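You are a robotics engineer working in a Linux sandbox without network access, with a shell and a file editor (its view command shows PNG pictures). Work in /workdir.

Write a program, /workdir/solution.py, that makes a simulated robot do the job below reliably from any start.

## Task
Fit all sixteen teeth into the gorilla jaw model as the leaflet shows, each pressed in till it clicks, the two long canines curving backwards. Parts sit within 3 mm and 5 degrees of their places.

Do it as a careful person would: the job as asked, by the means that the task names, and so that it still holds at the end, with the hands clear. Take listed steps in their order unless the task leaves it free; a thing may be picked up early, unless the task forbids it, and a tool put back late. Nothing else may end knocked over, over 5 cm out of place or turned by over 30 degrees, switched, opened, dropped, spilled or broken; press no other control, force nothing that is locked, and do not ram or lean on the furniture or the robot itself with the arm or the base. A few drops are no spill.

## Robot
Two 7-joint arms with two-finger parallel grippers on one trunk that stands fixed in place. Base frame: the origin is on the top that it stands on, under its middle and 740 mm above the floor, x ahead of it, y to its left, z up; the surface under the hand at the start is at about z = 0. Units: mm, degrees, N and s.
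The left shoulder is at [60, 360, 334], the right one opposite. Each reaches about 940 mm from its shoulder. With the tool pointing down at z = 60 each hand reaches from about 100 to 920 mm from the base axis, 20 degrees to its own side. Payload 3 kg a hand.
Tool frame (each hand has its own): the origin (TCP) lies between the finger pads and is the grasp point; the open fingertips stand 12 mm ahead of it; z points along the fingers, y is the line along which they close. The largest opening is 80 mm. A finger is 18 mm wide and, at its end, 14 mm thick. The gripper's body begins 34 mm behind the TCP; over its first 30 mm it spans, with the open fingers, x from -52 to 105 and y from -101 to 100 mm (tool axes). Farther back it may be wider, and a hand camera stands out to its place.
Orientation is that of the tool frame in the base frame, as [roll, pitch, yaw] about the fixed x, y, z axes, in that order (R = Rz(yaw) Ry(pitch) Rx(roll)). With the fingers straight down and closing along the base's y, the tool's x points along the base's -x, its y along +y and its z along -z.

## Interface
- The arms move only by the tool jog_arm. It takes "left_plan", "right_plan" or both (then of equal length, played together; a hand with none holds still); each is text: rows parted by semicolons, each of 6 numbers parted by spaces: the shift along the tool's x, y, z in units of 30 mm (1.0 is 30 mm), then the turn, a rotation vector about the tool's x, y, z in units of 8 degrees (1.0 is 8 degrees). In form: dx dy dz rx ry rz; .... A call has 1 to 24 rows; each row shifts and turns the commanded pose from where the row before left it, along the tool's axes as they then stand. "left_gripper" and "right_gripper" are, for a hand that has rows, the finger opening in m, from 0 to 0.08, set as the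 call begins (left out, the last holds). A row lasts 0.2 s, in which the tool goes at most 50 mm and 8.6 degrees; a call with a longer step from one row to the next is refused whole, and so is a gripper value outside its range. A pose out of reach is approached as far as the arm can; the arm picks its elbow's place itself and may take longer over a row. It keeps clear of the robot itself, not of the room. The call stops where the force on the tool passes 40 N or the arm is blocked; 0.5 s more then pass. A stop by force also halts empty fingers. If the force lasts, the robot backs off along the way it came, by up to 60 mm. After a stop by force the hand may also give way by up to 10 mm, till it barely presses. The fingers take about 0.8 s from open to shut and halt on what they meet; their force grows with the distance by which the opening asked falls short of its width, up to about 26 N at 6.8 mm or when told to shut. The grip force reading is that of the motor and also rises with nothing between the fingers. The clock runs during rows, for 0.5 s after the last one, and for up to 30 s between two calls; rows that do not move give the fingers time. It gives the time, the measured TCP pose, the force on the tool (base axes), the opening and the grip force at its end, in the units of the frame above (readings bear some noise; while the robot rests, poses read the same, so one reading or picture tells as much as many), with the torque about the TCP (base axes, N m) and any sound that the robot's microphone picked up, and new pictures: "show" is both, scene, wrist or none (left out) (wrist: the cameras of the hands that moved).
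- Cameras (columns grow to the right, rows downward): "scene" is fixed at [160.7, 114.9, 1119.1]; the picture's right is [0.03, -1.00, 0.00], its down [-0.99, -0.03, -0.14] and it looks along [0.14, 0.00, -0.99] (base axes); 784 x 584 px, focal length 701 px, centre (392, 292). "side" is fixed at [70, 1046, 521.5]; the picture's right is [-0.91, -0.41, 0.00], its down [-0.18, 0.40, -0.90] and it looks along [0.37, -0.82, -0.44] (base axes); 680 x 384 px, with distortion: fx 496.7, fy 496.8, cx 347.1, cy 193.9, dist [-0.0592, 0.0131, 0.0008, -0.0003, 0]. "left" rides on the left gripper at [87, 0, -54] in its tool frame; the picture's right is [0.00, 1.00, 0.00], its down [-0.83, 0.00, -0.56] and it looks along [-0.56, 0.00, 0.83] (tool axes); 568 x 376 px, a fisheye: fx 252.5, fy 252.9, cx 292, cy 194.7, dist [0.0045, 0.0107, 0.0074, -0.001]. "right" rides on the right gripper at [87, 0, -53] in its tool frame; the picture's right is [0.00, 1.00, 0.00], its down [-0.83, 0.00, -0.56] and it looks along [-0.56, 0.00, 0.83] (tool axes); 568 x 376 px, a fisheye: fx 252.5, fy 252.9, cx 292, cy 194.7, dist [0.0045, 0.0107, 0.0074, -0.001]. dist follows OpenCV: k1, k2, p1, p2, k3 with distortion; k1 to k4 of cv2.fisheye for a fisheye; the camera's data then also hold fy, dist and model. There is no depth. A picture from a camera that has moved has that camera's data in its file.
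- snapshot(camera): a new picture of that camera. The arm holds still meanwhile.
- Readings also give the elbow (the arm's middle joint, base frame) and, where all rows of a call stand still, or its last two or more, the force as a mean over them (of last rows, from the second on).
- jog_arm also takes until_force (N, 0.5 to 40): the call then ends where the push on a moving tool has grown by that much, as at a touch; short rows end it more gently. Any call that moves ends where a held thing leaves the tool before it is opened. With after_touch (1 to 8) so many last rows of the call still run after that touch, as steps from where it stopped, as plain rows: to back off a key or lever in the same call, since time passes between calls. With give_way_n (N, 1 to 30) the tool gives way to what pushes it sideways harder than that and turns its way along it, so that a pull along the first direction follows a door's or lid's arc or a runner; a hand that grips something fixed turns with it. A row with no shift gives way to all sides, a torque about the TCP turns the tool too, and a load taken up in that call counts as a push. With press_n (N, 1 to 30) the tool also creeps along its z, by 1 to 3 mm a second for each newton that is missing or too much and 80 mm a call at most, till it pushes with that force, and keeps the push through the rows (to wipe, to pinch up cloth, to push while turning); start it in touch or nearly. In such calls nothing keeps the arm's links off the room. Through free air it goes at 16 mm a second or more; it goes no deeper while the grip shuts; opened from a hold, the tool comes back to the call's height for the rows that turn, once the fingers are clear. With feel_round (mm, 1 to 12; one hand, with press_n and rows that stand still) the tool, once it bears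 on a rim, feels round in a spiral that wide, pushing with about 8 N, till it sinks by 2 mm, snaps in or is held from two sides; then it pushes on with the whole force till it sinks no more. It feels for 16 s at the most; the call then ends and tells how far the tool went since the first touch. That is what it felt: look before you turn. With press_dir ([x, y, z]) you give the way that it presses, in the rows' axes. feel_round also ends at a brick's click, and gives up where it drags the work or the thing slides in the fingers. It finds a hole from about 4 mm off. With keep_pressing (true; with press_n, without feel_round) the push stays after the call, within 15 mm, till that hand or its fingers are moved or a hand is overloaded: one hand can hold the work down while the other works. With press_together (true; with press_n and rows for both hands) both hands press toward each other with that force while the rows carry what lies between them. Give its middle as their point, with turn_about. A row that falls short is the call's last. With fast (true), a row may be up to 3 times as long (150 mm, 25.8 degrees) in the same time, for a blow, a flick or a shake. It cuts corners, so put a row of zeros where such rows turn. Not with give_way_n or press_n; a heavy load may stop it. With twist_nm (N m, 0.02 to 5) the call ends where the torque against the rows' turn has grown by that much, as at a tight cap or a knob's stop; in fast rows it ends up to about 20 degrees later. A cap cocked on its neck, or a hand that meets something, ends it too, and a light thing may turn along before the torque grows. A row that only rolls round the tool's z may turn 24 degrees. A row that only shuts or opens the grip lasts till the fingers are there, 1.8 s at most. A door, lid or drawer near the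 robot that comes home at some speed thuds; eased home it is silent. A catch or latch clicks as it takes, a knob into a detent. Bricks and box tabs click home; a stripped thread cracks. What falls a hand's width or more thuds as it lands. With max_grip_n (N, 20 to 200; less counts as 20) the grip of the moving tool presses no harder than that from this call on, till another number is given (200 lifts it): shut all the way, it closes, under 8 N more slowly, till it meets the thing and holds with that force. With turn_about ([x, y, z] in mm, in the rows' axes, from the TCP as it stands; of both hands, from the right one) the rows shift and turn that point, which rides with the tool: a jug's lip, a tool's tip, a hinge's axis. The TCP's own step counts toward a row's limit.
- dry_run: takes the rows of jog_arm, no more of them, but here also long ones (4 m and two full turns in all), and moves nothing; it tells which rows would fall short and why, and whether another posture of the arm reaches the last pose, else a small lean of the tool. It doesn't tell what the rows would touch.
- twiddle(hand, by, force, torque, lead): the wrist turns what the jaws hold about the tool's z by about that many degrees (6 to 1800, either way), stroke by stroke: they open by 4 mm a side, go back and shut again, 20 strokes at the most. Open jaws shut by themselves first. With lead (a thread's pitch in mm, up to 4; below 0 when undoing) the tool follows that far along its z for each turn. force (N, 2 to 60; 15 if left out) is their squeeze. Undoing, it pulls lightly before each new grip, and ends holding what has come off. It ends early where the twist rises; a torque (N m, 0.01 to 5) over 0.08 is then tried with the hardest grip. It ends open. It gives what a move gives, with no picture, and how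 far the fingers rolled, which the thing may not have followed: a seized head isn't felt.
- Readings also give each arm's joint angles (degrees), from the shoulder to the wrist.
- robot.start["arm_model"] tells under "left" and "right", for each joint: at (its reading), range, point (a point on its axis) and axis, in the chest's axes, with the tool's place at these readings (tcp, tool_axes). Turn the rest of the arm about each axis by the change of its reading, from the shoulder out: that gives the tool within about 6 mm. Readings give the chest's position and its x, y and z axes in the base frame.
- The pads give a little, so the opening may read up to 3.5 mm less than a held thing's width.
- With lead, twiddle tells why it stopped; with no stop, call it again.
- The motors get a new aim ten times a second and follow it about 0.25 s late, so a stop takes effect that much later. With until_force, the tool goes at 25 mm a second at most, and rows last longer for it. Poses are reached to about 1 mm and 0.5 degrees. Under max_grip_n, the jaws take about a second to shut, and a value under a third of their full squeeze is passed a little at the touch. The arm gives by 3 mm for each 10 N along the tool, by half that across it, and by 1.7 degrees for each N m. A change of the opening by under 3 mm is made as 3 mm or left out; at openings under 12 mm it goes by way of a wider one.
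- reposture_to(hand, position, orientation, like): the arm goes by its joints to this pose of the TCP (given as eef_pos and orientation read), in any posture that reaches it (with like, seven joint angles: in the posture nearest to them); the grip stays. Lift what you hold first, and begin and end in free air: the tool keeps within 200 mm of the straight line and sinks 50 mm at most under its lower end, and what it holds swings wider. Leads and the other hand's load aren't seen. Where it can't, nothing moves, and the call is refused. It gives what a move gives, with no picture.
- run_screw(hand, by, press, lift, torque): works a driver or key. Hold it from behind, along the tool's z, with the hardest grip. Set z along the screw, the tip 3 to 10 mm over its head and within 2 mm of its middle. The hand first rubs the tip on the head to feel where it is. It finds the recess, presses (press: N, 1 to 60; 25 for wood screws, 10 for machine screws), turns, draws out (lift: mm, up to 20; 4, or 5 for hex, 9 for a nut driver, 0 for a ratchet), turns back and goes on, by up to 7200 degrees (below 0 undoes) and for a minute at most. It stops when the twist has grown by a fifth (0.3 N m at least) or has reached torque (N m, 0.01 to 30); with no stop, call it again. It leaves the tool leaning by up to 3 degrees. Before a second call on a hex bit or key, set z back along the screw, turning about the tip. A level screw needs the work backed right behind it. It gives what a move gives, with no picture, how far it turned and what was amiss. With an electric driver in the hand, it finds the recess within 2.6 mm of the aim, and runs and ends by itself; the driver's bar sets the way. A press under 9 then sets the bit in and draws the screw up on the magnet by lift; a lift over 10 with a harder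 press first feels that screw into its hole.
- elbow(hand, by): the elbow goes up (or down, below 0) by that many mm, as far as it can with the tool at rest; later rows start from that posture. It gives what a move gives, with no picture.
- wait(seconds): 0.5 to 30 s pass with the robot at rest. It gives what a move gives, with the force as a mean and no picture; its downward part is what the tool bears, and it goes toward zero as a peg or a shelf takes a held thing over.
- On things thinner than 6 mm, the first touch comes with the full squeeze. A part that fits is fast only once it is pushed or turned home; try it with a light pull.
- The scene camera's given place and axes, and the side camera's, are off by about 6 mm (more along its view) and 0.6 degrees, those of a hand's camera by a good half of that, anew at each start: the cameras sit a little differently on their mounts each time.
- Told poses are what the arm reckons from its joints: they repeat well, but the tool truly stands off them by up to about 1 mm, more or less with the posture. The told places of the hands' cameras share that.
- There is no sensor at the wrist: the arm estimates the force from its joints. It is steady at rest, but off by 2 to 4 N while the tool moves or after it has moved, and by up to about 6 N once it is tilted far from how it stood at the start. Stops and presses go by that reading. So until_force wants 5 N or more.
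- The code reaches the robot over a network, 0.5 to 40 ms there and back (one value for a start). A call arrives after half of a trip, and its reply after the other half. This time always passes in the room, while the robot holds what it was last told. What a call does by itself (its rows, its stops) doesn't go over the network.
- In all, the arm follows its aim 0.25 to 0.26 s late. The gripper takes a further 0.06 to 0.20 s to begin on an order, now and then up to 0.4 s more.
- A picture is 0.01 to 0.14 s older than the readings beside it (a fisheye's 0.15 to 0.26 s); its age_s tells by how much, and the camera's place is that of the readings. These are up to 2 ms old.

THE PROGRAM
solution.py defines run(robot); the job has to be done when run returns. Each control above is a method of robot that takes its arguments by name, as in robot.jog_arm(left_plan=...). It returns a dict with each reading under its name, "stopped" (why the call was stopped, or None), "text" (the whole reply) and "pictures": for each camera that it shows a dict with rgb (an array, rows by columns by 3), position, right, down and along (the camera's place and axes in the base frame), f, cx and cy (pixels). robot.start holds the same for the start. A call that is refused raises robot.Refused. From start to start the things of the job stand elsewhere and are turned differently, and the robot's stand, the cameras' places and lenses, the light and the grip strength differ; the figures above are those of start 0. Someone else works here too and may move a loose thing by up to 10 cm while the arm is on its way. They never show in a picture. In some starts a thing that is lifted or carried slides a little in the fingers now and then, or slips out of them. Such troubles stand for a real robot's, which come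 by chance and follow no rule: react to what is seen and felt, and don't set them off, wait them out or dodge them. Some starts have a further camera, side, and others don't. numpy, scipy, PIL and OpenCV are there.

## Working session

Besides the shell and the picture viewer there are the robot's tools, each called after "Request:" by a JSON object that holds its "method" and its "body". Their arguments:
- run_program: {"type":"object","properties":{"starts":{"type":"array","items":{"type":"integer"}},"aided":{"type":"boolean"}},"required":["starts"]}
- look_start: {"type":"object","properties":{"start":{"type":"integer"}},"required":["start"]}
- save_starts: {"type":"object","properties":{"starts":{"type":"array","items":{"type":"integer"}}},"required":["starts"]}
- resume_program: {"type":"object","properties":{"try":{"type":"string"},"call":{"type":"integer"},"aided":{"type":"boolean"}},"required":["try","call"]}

Start 0 reads:
time_s: 0.0
left_eef_pos: [494.7, 454.3, 251.7]
left_orientation: [180.0, -0.1, -179.9]
left_contact_force: [0.0, 0.0, 0.0]
left_moment: [0.0, 0.0, 0.0]
left_finger_gap: 80.0
left_gripper_force: 0.1
left_joint angles: [-11.9, -11.1, -0.3, 144.1, -0.2, 47.2, -12.0]
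left_elbow: [79.0, 365.1, 660.0]
right_eef_pos: [557.9, -48.2, 294.9]
right_orientation: [-180.0, 0.1, -180.0]
right_contact_force: [0.0, 0.0, 0.0]
right_moment: [0.0, 0.0, 0.0]
right_finger_gap: 80.0
right_gripper_force: 0.1
right_joint angles: [28.1, 8.7, 4.2, 113.1, -0.8, 58.1, 32.6]
right_elbow: [171.0, -294.0, 634.2]
chest position: [-0.1, 0.0, 334.1]
chest axes: [[1.0, -0.0002, 0.0], [0.0002, 1.0, 0.0], [0.0, 0.0, 1.0]]
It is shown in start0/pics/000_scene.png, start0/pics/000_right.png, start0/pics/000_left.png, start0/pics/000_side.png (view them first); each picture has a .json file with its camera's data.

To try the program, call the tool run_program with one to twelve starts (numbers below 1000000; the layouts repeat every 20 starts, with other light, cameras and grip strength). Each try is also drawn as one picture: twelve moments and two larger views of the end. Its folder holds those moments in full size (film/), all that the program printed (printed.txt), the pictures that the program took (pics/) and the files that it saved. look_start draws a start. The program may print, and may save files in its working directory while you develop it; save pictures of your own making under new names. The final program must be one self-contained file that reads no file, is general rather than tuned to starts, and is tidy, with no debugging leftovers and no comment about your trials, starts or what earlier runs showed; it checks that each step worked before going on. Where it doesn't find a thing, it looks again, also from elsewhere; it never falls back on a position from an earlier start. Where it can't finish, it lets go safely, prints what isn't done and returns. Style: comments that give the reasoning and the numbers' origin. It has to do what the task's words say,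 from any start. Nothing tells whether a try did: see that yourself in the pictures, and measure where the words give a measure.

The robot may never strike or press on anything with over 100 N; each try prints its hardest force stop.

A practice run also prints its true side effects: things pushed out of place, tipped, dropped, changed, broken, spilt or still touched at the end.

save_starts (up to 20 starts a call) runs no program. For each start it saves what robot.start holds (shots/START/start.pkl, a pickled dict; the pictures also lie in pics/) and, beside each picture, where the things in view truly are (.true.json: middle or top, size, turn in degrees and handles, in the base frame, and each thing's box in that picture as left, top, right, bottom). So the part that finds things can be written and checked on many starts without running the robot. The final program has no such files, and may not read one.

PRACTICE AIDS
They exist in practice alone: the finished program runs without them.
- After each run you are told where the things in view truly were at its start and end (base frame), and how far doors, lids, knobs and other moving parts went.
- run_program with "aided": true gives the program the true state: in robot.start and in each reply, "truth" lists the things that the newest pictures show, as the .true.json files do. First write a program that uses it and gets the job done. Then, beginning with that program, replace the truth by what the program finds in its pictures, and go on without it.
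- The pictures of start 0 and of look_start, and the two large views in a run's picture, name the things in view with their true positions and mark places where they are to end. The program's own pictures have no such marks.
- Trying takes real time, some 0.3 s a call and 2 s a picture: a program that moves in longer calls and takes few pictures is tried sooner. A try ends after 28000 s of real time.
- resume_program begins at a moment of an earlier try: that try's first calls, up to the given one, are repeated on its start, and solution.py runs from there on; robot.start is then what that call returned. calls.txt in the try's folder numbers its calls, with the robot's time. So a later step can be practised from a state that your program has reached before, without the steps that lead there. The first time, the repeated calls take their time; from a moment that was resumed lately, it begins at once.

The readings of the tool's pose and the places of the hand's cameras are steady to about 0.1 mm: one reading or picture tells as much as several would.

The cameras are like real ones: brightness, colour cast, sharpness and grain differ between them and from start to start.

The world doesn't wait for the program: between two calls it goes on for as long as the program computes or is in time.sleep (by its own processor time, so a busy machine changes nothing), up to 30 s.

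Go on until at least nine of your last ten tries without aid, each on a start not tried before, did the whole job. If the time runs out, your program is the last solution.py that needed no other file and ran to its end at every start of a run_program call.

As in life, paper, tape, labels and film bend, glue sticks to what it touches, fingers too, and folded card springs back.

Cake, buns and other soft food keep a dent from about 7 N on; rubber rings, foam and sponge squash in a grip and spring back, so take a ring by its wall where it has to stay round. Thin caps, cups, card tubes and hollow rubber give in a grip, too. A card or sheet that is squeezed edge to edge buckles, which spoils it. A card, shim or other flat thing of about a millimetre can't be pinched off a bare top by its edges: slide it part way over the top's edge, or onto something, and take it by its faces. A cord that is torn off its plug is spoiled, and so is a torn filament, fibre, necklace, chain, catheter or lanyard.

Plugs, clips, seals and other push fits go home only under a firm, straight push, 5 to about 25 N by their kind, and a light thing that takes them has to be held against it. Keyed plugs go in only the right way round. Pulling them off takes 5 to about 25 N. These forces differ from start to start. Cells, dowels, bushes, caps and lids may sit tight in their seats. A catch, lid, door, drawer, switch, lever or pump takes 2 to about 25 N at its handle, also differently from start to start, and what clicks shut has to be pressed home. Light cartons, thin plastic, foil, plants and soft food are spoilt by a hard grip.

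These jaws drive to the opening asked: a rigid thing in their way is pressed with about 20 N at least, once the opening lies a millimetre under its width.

```bash
cd /workdir; ls -laR . | head -50; cat start0/pics/*.json; nproc; free -g; python3 -c "import cv2, scipy, numpy; print(cv2.__version__, scipy.__version__, numpy.__version__)"
```

```text
.:
total 16
drwxr-xr-x  4 agent agent 4096 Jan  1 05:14 .
drwxr-xr-x 22 root  root  4096 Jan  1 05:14 ..
drwxr-xr-x  2 agent agent 4096 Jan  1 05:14 pics
drwxr-xr-x  3 agent agent 4096 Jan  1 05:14 start0

./pics:
total 8
drwxr-xr-x 2 agent agent 4096 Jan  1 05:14 .
drwxr-xr-x 4 agent agent 4096 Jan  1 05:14 ..

./start0:
total 12
drwxr-xr-x 3 agent agent 4096 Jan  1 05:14 .
drwxr-xr-x 4 agent agent 4096 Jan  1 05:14 ..
drwxr-xr-x 2 agent agent 4096 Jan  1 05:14 pics

./start0/pics:
total 1652
drwxr-xr-x 2 agent agent   4096 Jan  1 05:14 .
drwxr-xr-x 3 agent agent   4096 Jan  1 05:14 ..
-rw-r--r-- 1 agent agent    267 Jan  1  1970 000_left.json
-rw-r--r-- 1 agent agent 334191 Jan  1  1970 000_left.png
-rw-r--r-- 1 agent agent    267 Jan  1  1970 000_right.json
-rw-r--r-- 1 agent agent 328767 Jan  1  1970 000_right.png
-rw-r--r-- 1 agent agent    195 Jan  1  1970 000_scene.json
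-rw-r--r-- 1 agent agent 626666 Jan  1  1970 000_scene.png
-rw-r--r-- 1 agent agent    274 Jan  1  1970 000_side.json
-rw-r--r-- 1 agent agent 370882 Jan  1  1970 000_side.png
{"position": [408.9, 454.3, 306.3], "right": [-0.0025, 1.0, 0.0014], "down": [0.8278, 0.0012, 0.5611], "along": [0.5611, 0.0025, -0.8278], "f": 252.5, "cx": 292.0, "cy": 194.7, "fy": 252.9, "dist": [0.0045, 0.0107, 0.0074, -0.001], "model": "fisheye", "age_s": 0.218}{"position": [470.7, -49.3, 348.4], "right": [-0.0013, 1.0, 0.0011], "down": [0.8254, 0.0004, 0.5645], "along": [0.5645, 0.0017, -0.8254], "f": 252.5, "cx": 292.0, "cy": 194.7, "fy": 252.9, "dist": [0.0045, 0.0107, 0.0074, -0.001], "model": "fisheye", "age_s": 0.226}{"position": [160.7, 114.9, 1119.1], "right": [0.0318, -0.9995, 0.0], "down": [-0.9893, -0.0315, -0.1425], "along": [0.1424, 0.0045, -0.9898], "f": 701.1, "cx": 392.0, "cy": 292.0, "age_s": 0.11}{"position": [70.0, 1046.0, 521.5], "right": [-0.9107, -0.4132, 0.0], "down": [-0.1798, 0.3963, -0.9003], "along": [0.372, -0.8199, -0.4352], "f": 496.7, "cx": 347.1, "cy": 193.9, "fy": 496.8, "dist": [-0.0592, 0.0131, 0.0008, -0.0003, 0], "model": "radial", "age_s": 0.127}2
               total        used        free      shared  buff/cache   available
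Mem:               3           0           3           0           0           3
Swap:              0           0           0
4.12.0 1.16.1 2.3.5
```

View /workdir/start0/pics/000_scene.png

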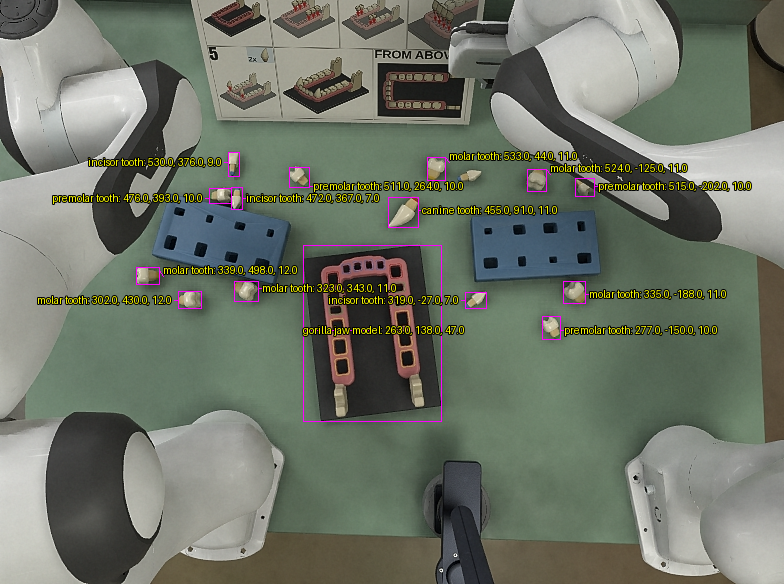

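View /workdir/start0/pics/000_right.png

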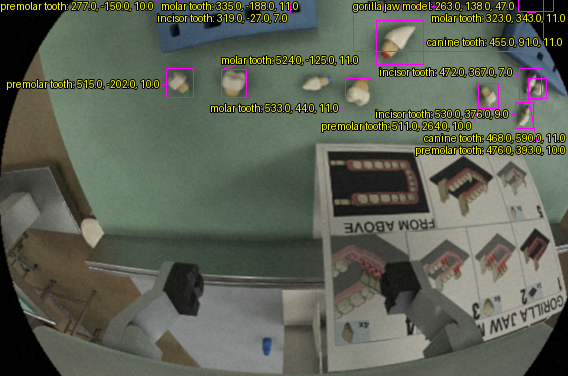

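View /workdir/start0/pics/000_left.png

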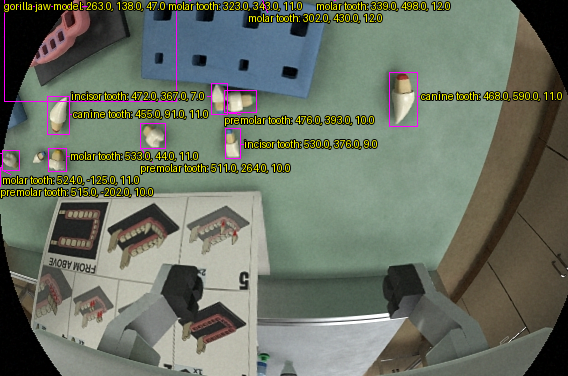

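View /workdir/start0/pics/000_side.png

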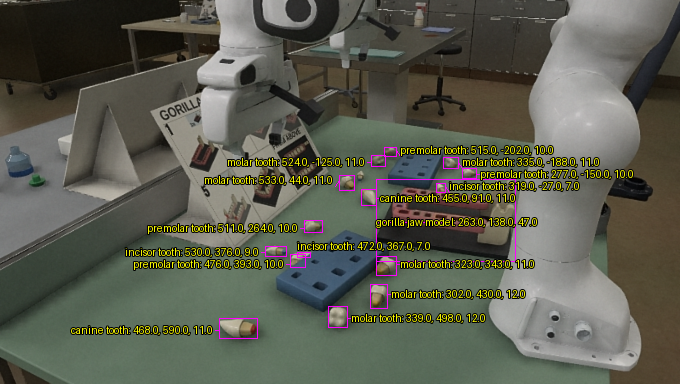

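Request:
{"method": "save_starts", "body": {"starts": [0,1,2,3,4,5,6,7,8,9,10,11,12,13,14,15,16,17,18,19]}}

```text
shots/0: start.pkl, pics/000_scene.true.json, pics/000_right.true.json, pics/000_left.true.json, pics/000_side.true.json
shots/1: start.pkl, pics/000_scene.true.json, pics/000_right.true.json, pics/000_left.true.json, pics/000_side.true.json
shots/2: start.pkl, pics/000_scene.true.json, pics/000_right.true.json, pics/000_left.true.json, pics/000_side.true.json
shots/3: start.pkl, pics/000_scene.true.json, pics/000_right.true.json, pics/000_left.true.json, pics/000_side.true.json
shots/4: start.pkl, pics/000_scene.true.json, pics/000_right.true.json, pics/000_left.true.json, pics/000_side.true.json
shots/5: start.pkl, pics/000_scene.true.json, pics/000_right.true.json, pics/000_left.true.json, pics/000_side.true.json
shots/6: start.pkl, pics/000_scene.true.json, pics/000_right.true.json, pics/000_left.true.json, pics/000_side.true.json
shots/7: start.pkl, pics/000_scene.true.json, pics/000_right.true.json, pics/000_left.true.json, pics/000_side.true.json
shots/8: start.pkl, pics/000_scene.true.json, pics/000_right.true.json, pics/000_left.true.json, pics/000_side.true.json
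shots/9: start.pkl, pics/000_scene.true.json, pics/000_right.true.json, pics/000_left.true.json, pics/000_side.true.json
shots/10: start.pkl, pics/000_scene.true.json, pics/000_right.true.json, pics/000_left.true.json, pics/000_side.true.json
shots/11: start.pkl, pics/000_scene.true.json, pics/000_right.true.json, pics/000_left.true.json, pics/000_side.true.json
shots/12: start.pkl, pics/000_scene.true.json, pics/000_right.true.json, pics/000_left.true.json, pics/000_side.true.json
shots/13: start.pkl, pics/000_scene.true.json, pics/000_right.true.json, pics/000_left.true.json, pics/000_side.true.json
shots/14: start.pkl, pics/000_scene.true.json, pics/000_right.true.json, pics/000_left.true.json, pics/000_side.true.json
shots/15: start.pkl, pics/000_scene.true.json, pics/000_right.true.json, pics/000_left.true.json, pics/000_side.true.json
shots/16: start.pkl, pics/000_scene.true.json, pics/000_right.true.json, pics/000_left.true.json, pics/000_side.true.json
shots/17: start.pkl, pics/000_scene.true.json, pics/000_right.true.json, pics/000_left.true.json, pics/000_side.true.json
shots/18: start.pkl, pics/000_scene.true.json, pics/000_right.true.json, pics/000_left.true.json, pics/000_side.true.json
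shots/19: start.pkl, pics/000_scene.true.json, pics/000_right.true.json, pics/000_left.true.json, pics/000_side.true.json
```

```bash
cd /workdir; ls shots/0/pics; cat shots/0/pics/000_scene.true.json; echo; python3 -c "
import pickle
s=pickle.load(open('shots/0/start.pkl','rb'))
for k,v in s.items():
    if k!='pictures': print(k, v)
for k,v in s['pictures'].items(): print(k, {a:(b if a!='rgb' else b.shape) for a,b in v.items()})
"; pip list 2>/dev/null; which gcc g++ cc
```

```text
000_left.json
000_left.png
000_left.true.json
000_right.json
000_right.png
000_right.true.json
000_scene.json
000_scene.png
000_scene.true.json
000_side.json
000_side.png
000_side.true.json
{"time_s": 0.0, "things": [{"name": "gorilla jaw model", "centre": [263.0, 138.0, 47.0], "size": [190.0, 260.0, 94.0], "yaw": 99.0, "tilt": 0, "foot_top_z": [0.0, 94.0], "box": [303, 245, 441, 421]}, {"name": "molar tooth", "centre": [323.0, 343.0, 11.0], "size": [26.0, 29.0, 34.0], "yaw": 59.0, "tilt": 75, "foot_top_z": [-6.0, 29.0], "box": [234, 281, 258, 301]}, {"name": "incisor tooth", "centre": [472.0, 367.0, 7.0], "size": [16.0, 17.0, 40.0], "yaw": 156.0, "tilt": 86, "foot_top_z": [-2.0, 17.0], "box": [231, 187, 242, 209]}, {"name": "canine tooth", "centre": [468.0, 590.0, 11.0], "size": [24.0, 26.0, 64.0], "yaw": 41.0, "tilt": 96, "foot_top_z": [-5.0, 27.0]}, {"name": "premolar tooth", "centre": [476.0, 393.0, 10.0], "size": [23.0, 21.0, 37.0], "yaw": 3.0, "tilt": 78, "foot_top_z": [-5.0, 24.0], "box": [209, 188, 231, 203]}, {"name": "molar tooth", "centre": [302.0, 430.0, 12.0], "size": [26.0, 29.0, 34.0], "yaw": 6.0, "tilt": 70, "foot_top_z": [-7.0, 32.0], "box": [178, 291, 201, 308]}, {"name": "incisor tooth", "centre": [530.0, 376.0, 9.0], "size": [16.0, 17.0, 40.0], "yaw": 90.0, "tilt": 94,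 "foot_top_z": [-2.0, 19.0], "box": [228, 152, 239, 176]}, {"name": "molar tooth", "centre": [339.0, 498.0, 12.0], "size": [26.0, 29.0, 34.0], "yaw": -173.0, "tilt": 70, "foot_top_z": [-7.0, 32.0], "box": [136, 267, 159, 284]}, {"name": "premolar tooth", "centre": [511.0, 264.0, 10.0], "size": [23.0, 21.0, 37.0], "yaw": 136.0, "tilt": 78, "foot_top_z": [-5.0, 24.0], "box": [289, 167, 309, 187]}, {"name": "molar tooth", "centre": [335.0, -188.0, 11.0], "size": [26.0, 29.0, 34.0], "yaw": -134.0, "tilt": 66, "foot_top_z": [-8.0, 30.0], "box": [563, 281, 585, 303]}, {"name": "premolar tooth", "centre": [277.0, -150.0, 10.0], "size": [23.0, 21.0, 37.0], "yaw": 123.0, "tilt": 78, "foot_top_z": [-5.0, 24.0], "box": [542, 316, 560, 339]}, {"name": "incisor tooth", "centre": [319.0, -27.0, 7.0], "size": [16.0, 17.0, 40.0], "yaw": 150.0, "tilt": 86, "foot_top_z": [-2.0, 17.0], "box": [465, 292, 486, 308]}, {"name": "molar tooth", "centre": [524.0, -125.0, 11.0], "size": [26.0, 29.0, 34.0], "yaw": -16.0, "tilt": 66, "foot_top_z": [-8.0, 30.0], "box": [527, 169, 546, 191]}, {"name": "premolar tooth", "centre": [515.0, -202.0, 10.0], "size": [23.0, 21.0, 37.0], "yaw": -57.0, "tilt": 78, "foot_top_z": [-5.0, 24.0], "box": [575, 178, 594, 196]}, {"name": "canine tooth", "centre": [455.0, 91.0, 11.0], "size": [24.0, 26.0, 64.0], "yaw": 175.0, "tilt": 96, "foot_top_z": [-5.0, 27.0], "box": [388, 197, 418, 227]}, {"name": "molar tooth", "centre": [533.0, 44.0, 11.0], "size": [26.0, 29.0, 34.0], "yaw": 162.0, "tilt": 66, "foot_top_z": [-8.0, 30.0], "box": [427, 157, 445, 180]}]}
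stopped None
text time_s: 0.0
left_eef_pos: [494.7, 454.3, 251.7]
left_orientation: [180.0, -0.1, -179.9]
left_contact_force: [0.0, 0.0, 0.0]
left_moment: [0.0, 0.0, 0.0]
left_finger_gap: 80.0
left_gripper_force: 0.1
left_joint angles: [-11.9, -11.1, -0.3, 144.1, -0.2, 47.2, -12.0]
left_elbow: [79.0, 365.1, 660.0]
right_eef_pos: [557.9, -48.2, 294.9]
right_orientation: [-180.0, 0.1, -180.0]
right_contact_force: [0.0, 0.0, 0.0]
right_moment: [0.0, 0.0, 0.0]
right_finger_gap: 80.0
right_gripper_force: 0.1
right_joint angles: [28.1, 8.7, 4.2, 113.1, -0.8, 58.1, 32.6]
right_elbow: [171.0, -294.0, 634.2]
chest position: [-0.1, 0.0, 334.1]
chest axes: [[1.0, -0.0002, 0.0], [0.0002, 1.0, 0.0], [0.0, 0.0, 1.0]]
time_s 0.0
left_eef_pos [494.7, 454.3, 251.7]
left_orientation [180.0, -0.1, -179.9]
left_contact_force [0.0, 0.0, 0.0]
left_moment [0.0, 0.0, 0.0]
left_finger_gap 80.0
left_gripper_force 0.1
left_joint angles [-11.9, -11.1, -0.3, 144.1, -0.2, 47.2, -12.0]
left_elbow [79.0, 365.1, 660.0]
right_eef_pos [557.9, -48.2, 294.9]
right_orientation [-180.0, 0.1, -180.0]
right_contact_force [0.0, 0.0, 0.0]
right_moment [0.0, 0.0, 0.0]
right_finger_gap 80.0
right_gripper_force 0.1
right_joint angles [28.1, 8.7, 4.2, 113.1, -0.8, 58.1, 32.6]
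right_elbow [171.0, -294.0, 634.2]
chest position [-0.1, 0.0, 334.1]
chest axes [[1.0, -0.0002, 0.0], [0.0002, 1.0, 0.0], [0.0, 0.0, 1.0]]
arm_model {'left': {'at': [-11.92, -11.14, -0.3, 144.08, -0.18, 47.2, -11.98], 'range': [[-164.0, 164.0], [-99.0, 99.0], [-164.0, 164.0], [6.0, 174.0], [-164.0, 164.0], [-33.0, 179.0], [-209.0, 119.0]], 'point': [[60.0, 360.0, 0.0], [60.0, 360.0, 0.0], [0.3, 347.4, 310.1], [79.4, 364.5, 326.0], [409.1, 435.7, 124.8], [409.1, 435.7, 124.8], [494.9, 454.2, 17.6]], 'axis': [[0.0, 0.0, -1.0], [-0.2065, 0.9784, 0.0], [0.189, 0.0399, -0.9812], [-0.2115, 0.9774, -0.001], [-0.7156, -0.1542, 0.6813], [-0.2095, 0.9778, 0.0012], [0.0026, -0.0007, 1.0]], 'slides': [False, False, False, False, False, False, False], 'tcp': [494.6, 454.3, -82.4], 'tool_axes': [[-1.0, -0.0019, 0.0026], [-0.0019, 1.0, 0.0007], [-0.0026, 0.0007, -1.0]]}, 'right': {'at': [28.08, 8.71, 4.17, 113.1, -0.77, 58.11, 32.57], 'range': [[-164.0, 164.0], [-99.0, 99.0], [-164.0, 164.0], [6.0, 174.0], [-164.0, 164.0], [-33.0, 179.0], [-209.0, 119.0]], 'point': [[60.0, -360.0, 0.0], [60.0, -360.0, 0.0], [102.2, -337.5, 312.4], [171.2, -293.9, 299.9], [483.4, -95.6, 167.8], [483.4, -95.6, 167.8], [557.7, -48.1, 60.9]], 'axis': [[0.0, 0.0, 1.0], [-0.4707, 0.8823, 0.0], [0.1336, 0.0713, 0.9885], [-0.5328, 0.8462, 0.011], [0.7162, 0.4578, -0.5268], [-0.5389, 0.8424, -0.0005], [0.0017, 0.0005, -1.0]], 'slides': [False, False, False, False, False, False, False], 'tcp': [557.8, -48.1, -39.1], 'tool_axes': [[-1.0, -0.0007, -0.0017], [-0.0007, 1.0, 0.0005], [0.0017, 0.0005, -1.0]]}}
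scene {'position': array([ 160.7,  114.9, 1119.1]), 'right': array([ 0.0318, -0.9995,  0.    ]), 'down': array([-0.9893, -0.0315, -0.1425]), 'along': array([ 0.1424,  0.0045, -0.9898]), 'f': 701.1, 'cx': 392.0, 'cy': 292.0, 'age_s': 0.11, 'rgb': (584, 784, 3)}
right {'position': array([470.7, -49.3, 348.4]), 'right': array([-0.0013,  1.    ,  0.0011]), 'down': array([8.254e-01, 4.000e-04, 5.645e-01]), 'along': array([ 0.5645,  0.0017, -0.8254]), 'f': 252.5, 'cx': 292.0, 'cy': 194.7, 'fy': 252.9, 'dist': array([ 0.0045,  0.0107,  0.0074, -0.001 ]), 'model': 'fisheye', 'age_s': 0.226, 'rgb': (376, 568, 3)}
left {'position': array([408.9, 454.3, 306.3]), 'right': array([-0.0025,  1.    ,  0.0014]), 'down': array([0.8278, 0.0012, 0.5611]), 'along': array([ 0.5611,  0.0025, -0.8278]), 'f': 252.5, 'cx': 292.0, 'cy': 194.7, 'fy': 252.9, 'dist': array([ 0.0045,  0.0107,  0.0074, -0.001 ]), 'model': 'fisheye', 'age_s': 0.218, 'rgb': (376, 568, 3)}
side {'position': array([  70. , 1046. ,  521.5]), 'right': array([-0.9107, -0.4132,  0.    ]), 'down': array([-0.1798,  0.3963, -0.9003]), 'along': array([ 0.372 , -0.8199, -0.4352]), 'f': 496.7, 'cx': 347.1, 'cy': 193.9, 'fy': 496.8, 'dist': array([-0.0592,  0.0131,  0.0008, -0.0003,  0.    ]), 'model': 'radial', 'age_s': 0.127, 'rgb': (384, 680, 3)}which: no gcc in (/usr/local/sbin:/usr/local/bin:/usr/sbin:/usr/bin:/sbin:/bin)
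which: no g++ in (/usr/local/sbin:/usr/local/bin:/usr/sbin:/usr/bin:/sbin:/bin)
which: no cc in (/usr/local/sbin:/usr/local/bin:/usr/sbin:/usr/bin:/sbin:/bin)
```

View /workdir/shots/1/pics/000_scene.png

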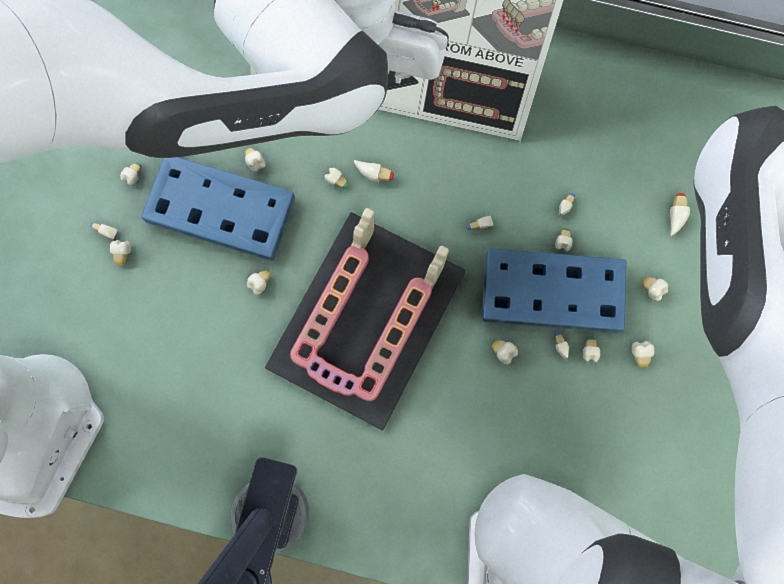

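```bash
cd /workdir; mkdir -p v; python3 -c "
import cv2, numpy as np, json, pickle
for g in range(4):
    ims=[cv2.imread(f'shots/{i}/pics/000_scene.png') for i in range(g*6,min(g*6+6,20))]
    while len(ims)<6: ims.append(ims[0]*0)
    m=np.vstack([np.hstack(ims[0:2]),np.hstack(ims[2:4]),np.hstack(ims[4:6])])
    cv2.imwrite(f'v/m{g}.png',m)
for i in range(20):
    s=pickle.load(open(f'shots/{i}/start.pkl','rb'))
    T={}
    for c in ['scene','left','right','side']:
        try: t=json.load(open(f'shots/{i}/pics/000_{c}.true.json'))
        except: continue
        for th in t['things']: T[(th['name'],tuple(th['centre']))]=th
    print(i, s['left_eef_pos'], s['right_eef_pos'], s['chest position'], list(s['pictures']), s['pictures']['scene']['position'], s['pictures']['scene']['f'], s['pictures']['scene']['rgb'].shape, s['pictures']['left']['rgb'].shape, s['pictures']['left']['f'],s['pictures']['left'].get('model'))
    for k,th in sorted(T.items()):
        if 'jaw' in k[0] or 'tooth' not in k[0]: print('   ',th)
    print('   ',len(T))
"
```

```text
0 [494.7, 454.3, 251.7] [557.9, -48.2, 294.9] [-0.1, 0.0, 334.1] ['scene', 'right', 'left', 'side'] [ 160.7  114.9 1119.1] 701.1 (584, 784, 3) (376, 568, 3) 252.5 fisheye
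    {'name': 'gorilla jaw model', 'centre': [263.0, 138.0, 47.0], 'size': [190.0, 260.0, 94.0], 'yaw': 99.0, 'tilt': 0, 'foot_top_z': [0.0, 94.0], 'box': [376, 179, 515, 261]}
    16
1 [551.2, 16.1, 262.8] [480.3, -476.0, 310.5] [0.1, 0.1, 333.9] ['scene', 'right', 'left', 'side'] [ 128.5 -134.6 1139.5] 802.3 (584, 784, 3) (376, 568, 3) 252.5 fisheye
    {'name': 'gorilla jaw model', 'centre': [294.0, -56.0, 47.0], 'size': [190.0, 260.0, 94.0], 'yaw': -103.0, 'tilt': 0, 'foot_top_z': [0.0, 94.0], 'box': [185, 168, 314, 271]}
    16
2 [607.2, 200.1, 263.1] [516.9, -343.0, 340.1] [-0.0, 0.0, 334.0] ['scene', 'right', 'left', 'side'] [ 114.1   26.  1104.4] 796.1 (584, 784, 3) (376, 568, 3) 252.5 fisheye
    {'name': 'gorilla jaw model', 'centre': [423.0, -10.0, 47.0], 'size': [190.0, 260.0, 94.0], 'yaw': -90.0, 'tilt': 0, 'foot_top_z': [0.0, 94.0], 'box': [263, 170, 392, 242]}
    16
3 [429.4, 281.9, 357.4] [552.8, -86.1, 349.5] [-0.0, -0.1, 333.9] ['scene', 'right', 'left', 'side'] [ 248.   306.  1440.9] 802.3 (584, 784, 3) (376, 568, 3) 252.5 fisheye
    {'name': 'gorilla jaw model', 'centre': [379.0, 145.0, 47.0], 'size': [190.0, 260.0, 94.0], 'yaw': -82.0, 'tilt': 0, 'foot_top_z': [0.0, 94.0], 'box': [250, 154, 381, 246]}
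    16
4 [564.7, 293.3, 324.4] [561.1, -79.0, 292.5] [0.0, 0.0, 334.0] ['scene', 'right', 'left', 'side'] [  98.2   26.6 1101.6] 762.4 (584, 784, 3) (376, 568, 3) 252.5 fisheye
    {'name': 'gorilla jaw model', 'centre': [359.0, 65.0, 47.0], 'size': [190.0, 260.0, 94.0], 'yaw': 100.0, 'tilt': 0, 'foot_top_z': [0.0, 94.0], 'box': [306, 163, 425, 232]}
    16
5 [486.6, 236.8, 302.8] [555.1, -104.2, 346.4] [0.2, -0.1, 333.8] ['scene', 'right', 'left', 'side'] [  60.7 -114.9 1029.3] 665.2 (584, 784, 3) (376, 568, 3) 252.5 fisheye
    {'name': 'gorilla jaw model', 'centre': [432.0, 121.0, 47.0], 'size': [190.0, 260.0, 94.0], 'yaw': 94.0, 'tilt': 0, 'foot_top_z': [0.0, 94.0], 'box': [283, 167, 406, 237]}
    16
6 [520.1, 379.7, 289.3] [624.7, -169.2, 288.4] [-0.1, -0.2, 333.9] ['scene', 'right', 'left', 'side'] [ -49.6  -55.4 1421.6] 802.3 (584, 784, 3) (376, 568, 3) 252.5 fisheye
    {'name': 'gorilla jaw model', 'centre': [423.0, 90.0, 47.0], 'size': [190.0, 260.0, 94.0], 'yaw': -90.0, 'tilt': 0, 'foot_top_z': [0.0, 94.0], 'box': [276, 161, 385, 229]}
    16
7 [611.6, 269.0, 359.4] [575.8, -324.8, 305.1] [-0.0, 0.0, 334.2] ['scene', 'right', 'left', 'side'] [ -12.5   47.9 1085.9] 667.7 (584, 784, 3) (376, 568, 3) 252.5 fisheye
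    {'name': 'gorilla jaw model', 'centre': [310.0, 11.0, 47.0], 'size': [190.0, 260.0, 94.0], 'yaw': 88.0, 'tilt': 0, 'foot_top_z': [0.0, 94.0], 'box': [313, 165, 457, 256]}
    16
8 [535.8, 372.7, 307.5] [581.9, -118.1, 356.9] [0.1, 0.1, 334.0] ['scene', 'right', 'left', 'side'] [ 104.3   59.1 1062.4] 802.3 (584, 784, 3) (376, 568, 3) 252.5 fisheye
    {'name': 'gorilla jaw model', 'centre': [373.0, 140.0, 47.0], 'size': [190.0, 260.0, 94.0], 'yaw': -90.0, 'tilt': 0, 'foot_top_z': [0.0, 94.0], 'box': [298, 163, 430, 246]}
    16
9 [553.8, 227.8, 278.2] [602.9, -232.4, 351.6] [-0.1, -0.1, 334.0] ['scene', 'right', 'left', 'side'] [  23.   -35.6 1030.1] 674.2 (584, 784, 3) (376, 568, 3) 252.5 fisheye
    {'name': 'gorilla jaw model', 'centre': [426.0, 28.0, 47.0], 'size': [190.0, 260.0, 94.0], 'yaw': -91.0, 'tilt': 0, 'foot_top_z': [0.0, 94.0], 'box': [269, 148, 396, 238]}
    16
10 [520.3, 218.9, 304.7] [506.1, -218.1, 287.7] [-0.1, 0.1, 334.0] ['scene', 'right', 'left', 'side'] [ 116.    28.3 1079. ] 703.7 (584, 784, 3) (376, 568, 3) 252.5 fisheye
    {'name': 'gorilla jaw model', 'centre': [306.0, 91.0, 47.0], 'size': [190.0, 260.0, 94.0], 'yaw': -88.0, 'tilt': 0, 'foot_top_z': [0.0, 94.0], 'box': [305, 166, 433, 236]}
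    16
11 [605.8, 168.8, 356.3] [490.1, -182.8, 358.5] [-0.0, -0.1, 333.9] ['scene', 'right', 'left', 'side'] [ 154.7  -19.9 1075.7] 722.0 (584, 784, 3) (376, 568, 3) 252.5 fisheye
    {'name': 'gorilla jaw model', 'centre': [443.0, 62.0, 47.0], 'size': [190.0, 260.0, 94.0], 'yaw': -87.0, 'tilt': 0, 'foot_top_z': [0.0, 94.0], 'box': [293, 165, 430, 250]}
    16
12 [480.5, 377.6, 325.0] [554.6, -77.3, 345.6] [-0.0, -0.1, 334.0] ['scene', 'right', 'left', 'side'] [   6.6  112.4 1090.9] 800.9 (584, 784, 3) (376, 568, 3) 252.5 fisheye
    {'name': 'gorilla jaw model', 'centre': [263.0, 69.0, 47.0], 'size': [190.0, 260.0, 94.0], 'yaw': -91.0, 'tilt': 0, 'foot_top_z': [0.0, 94.0], 'box': [277, 179, 414, 245]}
    16
13 [545.0, 214.3, 260.5] [556.4, -307.9, 314.4] [0.1, -0.0, 334.0] ['scene', 'right', 'left', 'side'] [  70.2   95.1 1075. ] 802.3 (584, 784, 3) (376, 568, 3) 252.5 fisheye
    {'name': 'gorilla jaw model', 'centre': [386.0, -10.0, 47.0], 'size': [190.0, 260.0, 94.0], 'yaw': -90.0, 'tilt': 0, 'foot_top_z': [0.0, 94.0], 'box': [268, 175, 373, 239]}
    16
14 [643.0, 172.3, 270.6] [536.9, -380.2, 323.1] [0.1, 0.2, 333.8] ['scene', 'right', 'left', 'side'] [ -46.1  -86.1 1044.5] 629.2 (584, 784, 3) (376, 568, 3) 252.5 fisheye
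    {'name': 'gorilla jaw model', 'centre': [376.0, -60.0, 47.0], 'size': [190.0, 260.0, 94.0], 'yaw': -91.0, 'tilt': 0, 'foot_top_z': [0.0, 94.0], 'box': [293, 150, 400, 222]}
    16
15 [541.5, 387.8, 359.5] [591.7, -144.4, 332.0] [0.0, -0.1, 333.9] ['scene', 'right', 'left', 'side'] [  30.8  -21.3 1094.8] 767.0 (584, 784, 3) (376, 568, 3) 252.5 fisheye
    {'name': 'gorilla jaw model', 'centre': [335.0, 87.0, 47.0], 'size': [190.0, 260.0, 94.0], 'yaw': -84.0, 'tilt': 0, 'foot_top_z': [0.0, 94.0], 'box': [264, 190, 416, 276]}
    16
16 [523.7, 147.7, 293.9] [455.3, -307.5, 327.3] [-0.2, -0.0, 334.0] ['scene', 'right', 'left', 'side'] [ 124.1 -112.7 1099.8] 802.3 (584, 784, 3) (376, 568, 3) 252.5 fisheye
    {'name': 'gorilla jaw model', 'centre': [354.0, -12.0, 47.0], 'size': [190.0, 260.0, 94.0], 'yaw': 91.0, 'tilt': 0, 'foot_top_z': [0.0, 94.0], 'box': [301, 171, 420, 240]}
    16
17 [570.2, 246.5, 310.0] [555.7, -314.4, 349.6] [0.1, -0.0, 333.9] ['scene', 'right', 'left', 'side'] [  -1.7  -10.1 1027.9] 690.2 (584, 784, 3) (376, 568, 3) 252.5 fisheye
    {'name': 'gorilla jaw model', 'centre': [407.0, -4.0, 47.0], 'size': [190.0, 260.0, 94.0], 'yaw': -92.0, 'tilt': 0, 'foot_top_z': [0.0, 94.0], 'box': [254, 159, 375, 234]}
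    16
18 [629.0, 227.8, 251.6] [498.6, -252.0, 272.4] [0.0, -0.2, 334.0] ['scene', 'right', 'left', 'side'] [  22.1 -108.5 1055.5] 767.0 (584, 784, 3) (376, 568, 3) 252.5 fisheye
    {'name': 'gorilla jaw model', 'centre': [373.0, 40.0, 47.0], 'size': [190.0, 260.0, 94.0], 'yaw': -90.0, 'tilt': 0, 'foot_top_z': [0.0, 94.0], 'box': [225, 178, 380, 267]}
    16
19 [511.6, 276.4, 351.1] [580.1, -238.2, 284.3] [-0.2, 0.2, 333.8] ['scene', 'right', 'left', 'side'] [  44.    -5.9 1096.1] 776.7 (584, 784, 3) (376, 568, 3) 252.5 fisheye
    {'name': 'gorilla jaw model', 'centre': [297.0, -22.0, 47.0], 'size': [190.0, 260.0, 94.0], 'yaw': -83.0, 'tilt': 0, 'foot_top_z': [0.0, 94.0], 'box': [275, 172, 412, 243]}
    16
```

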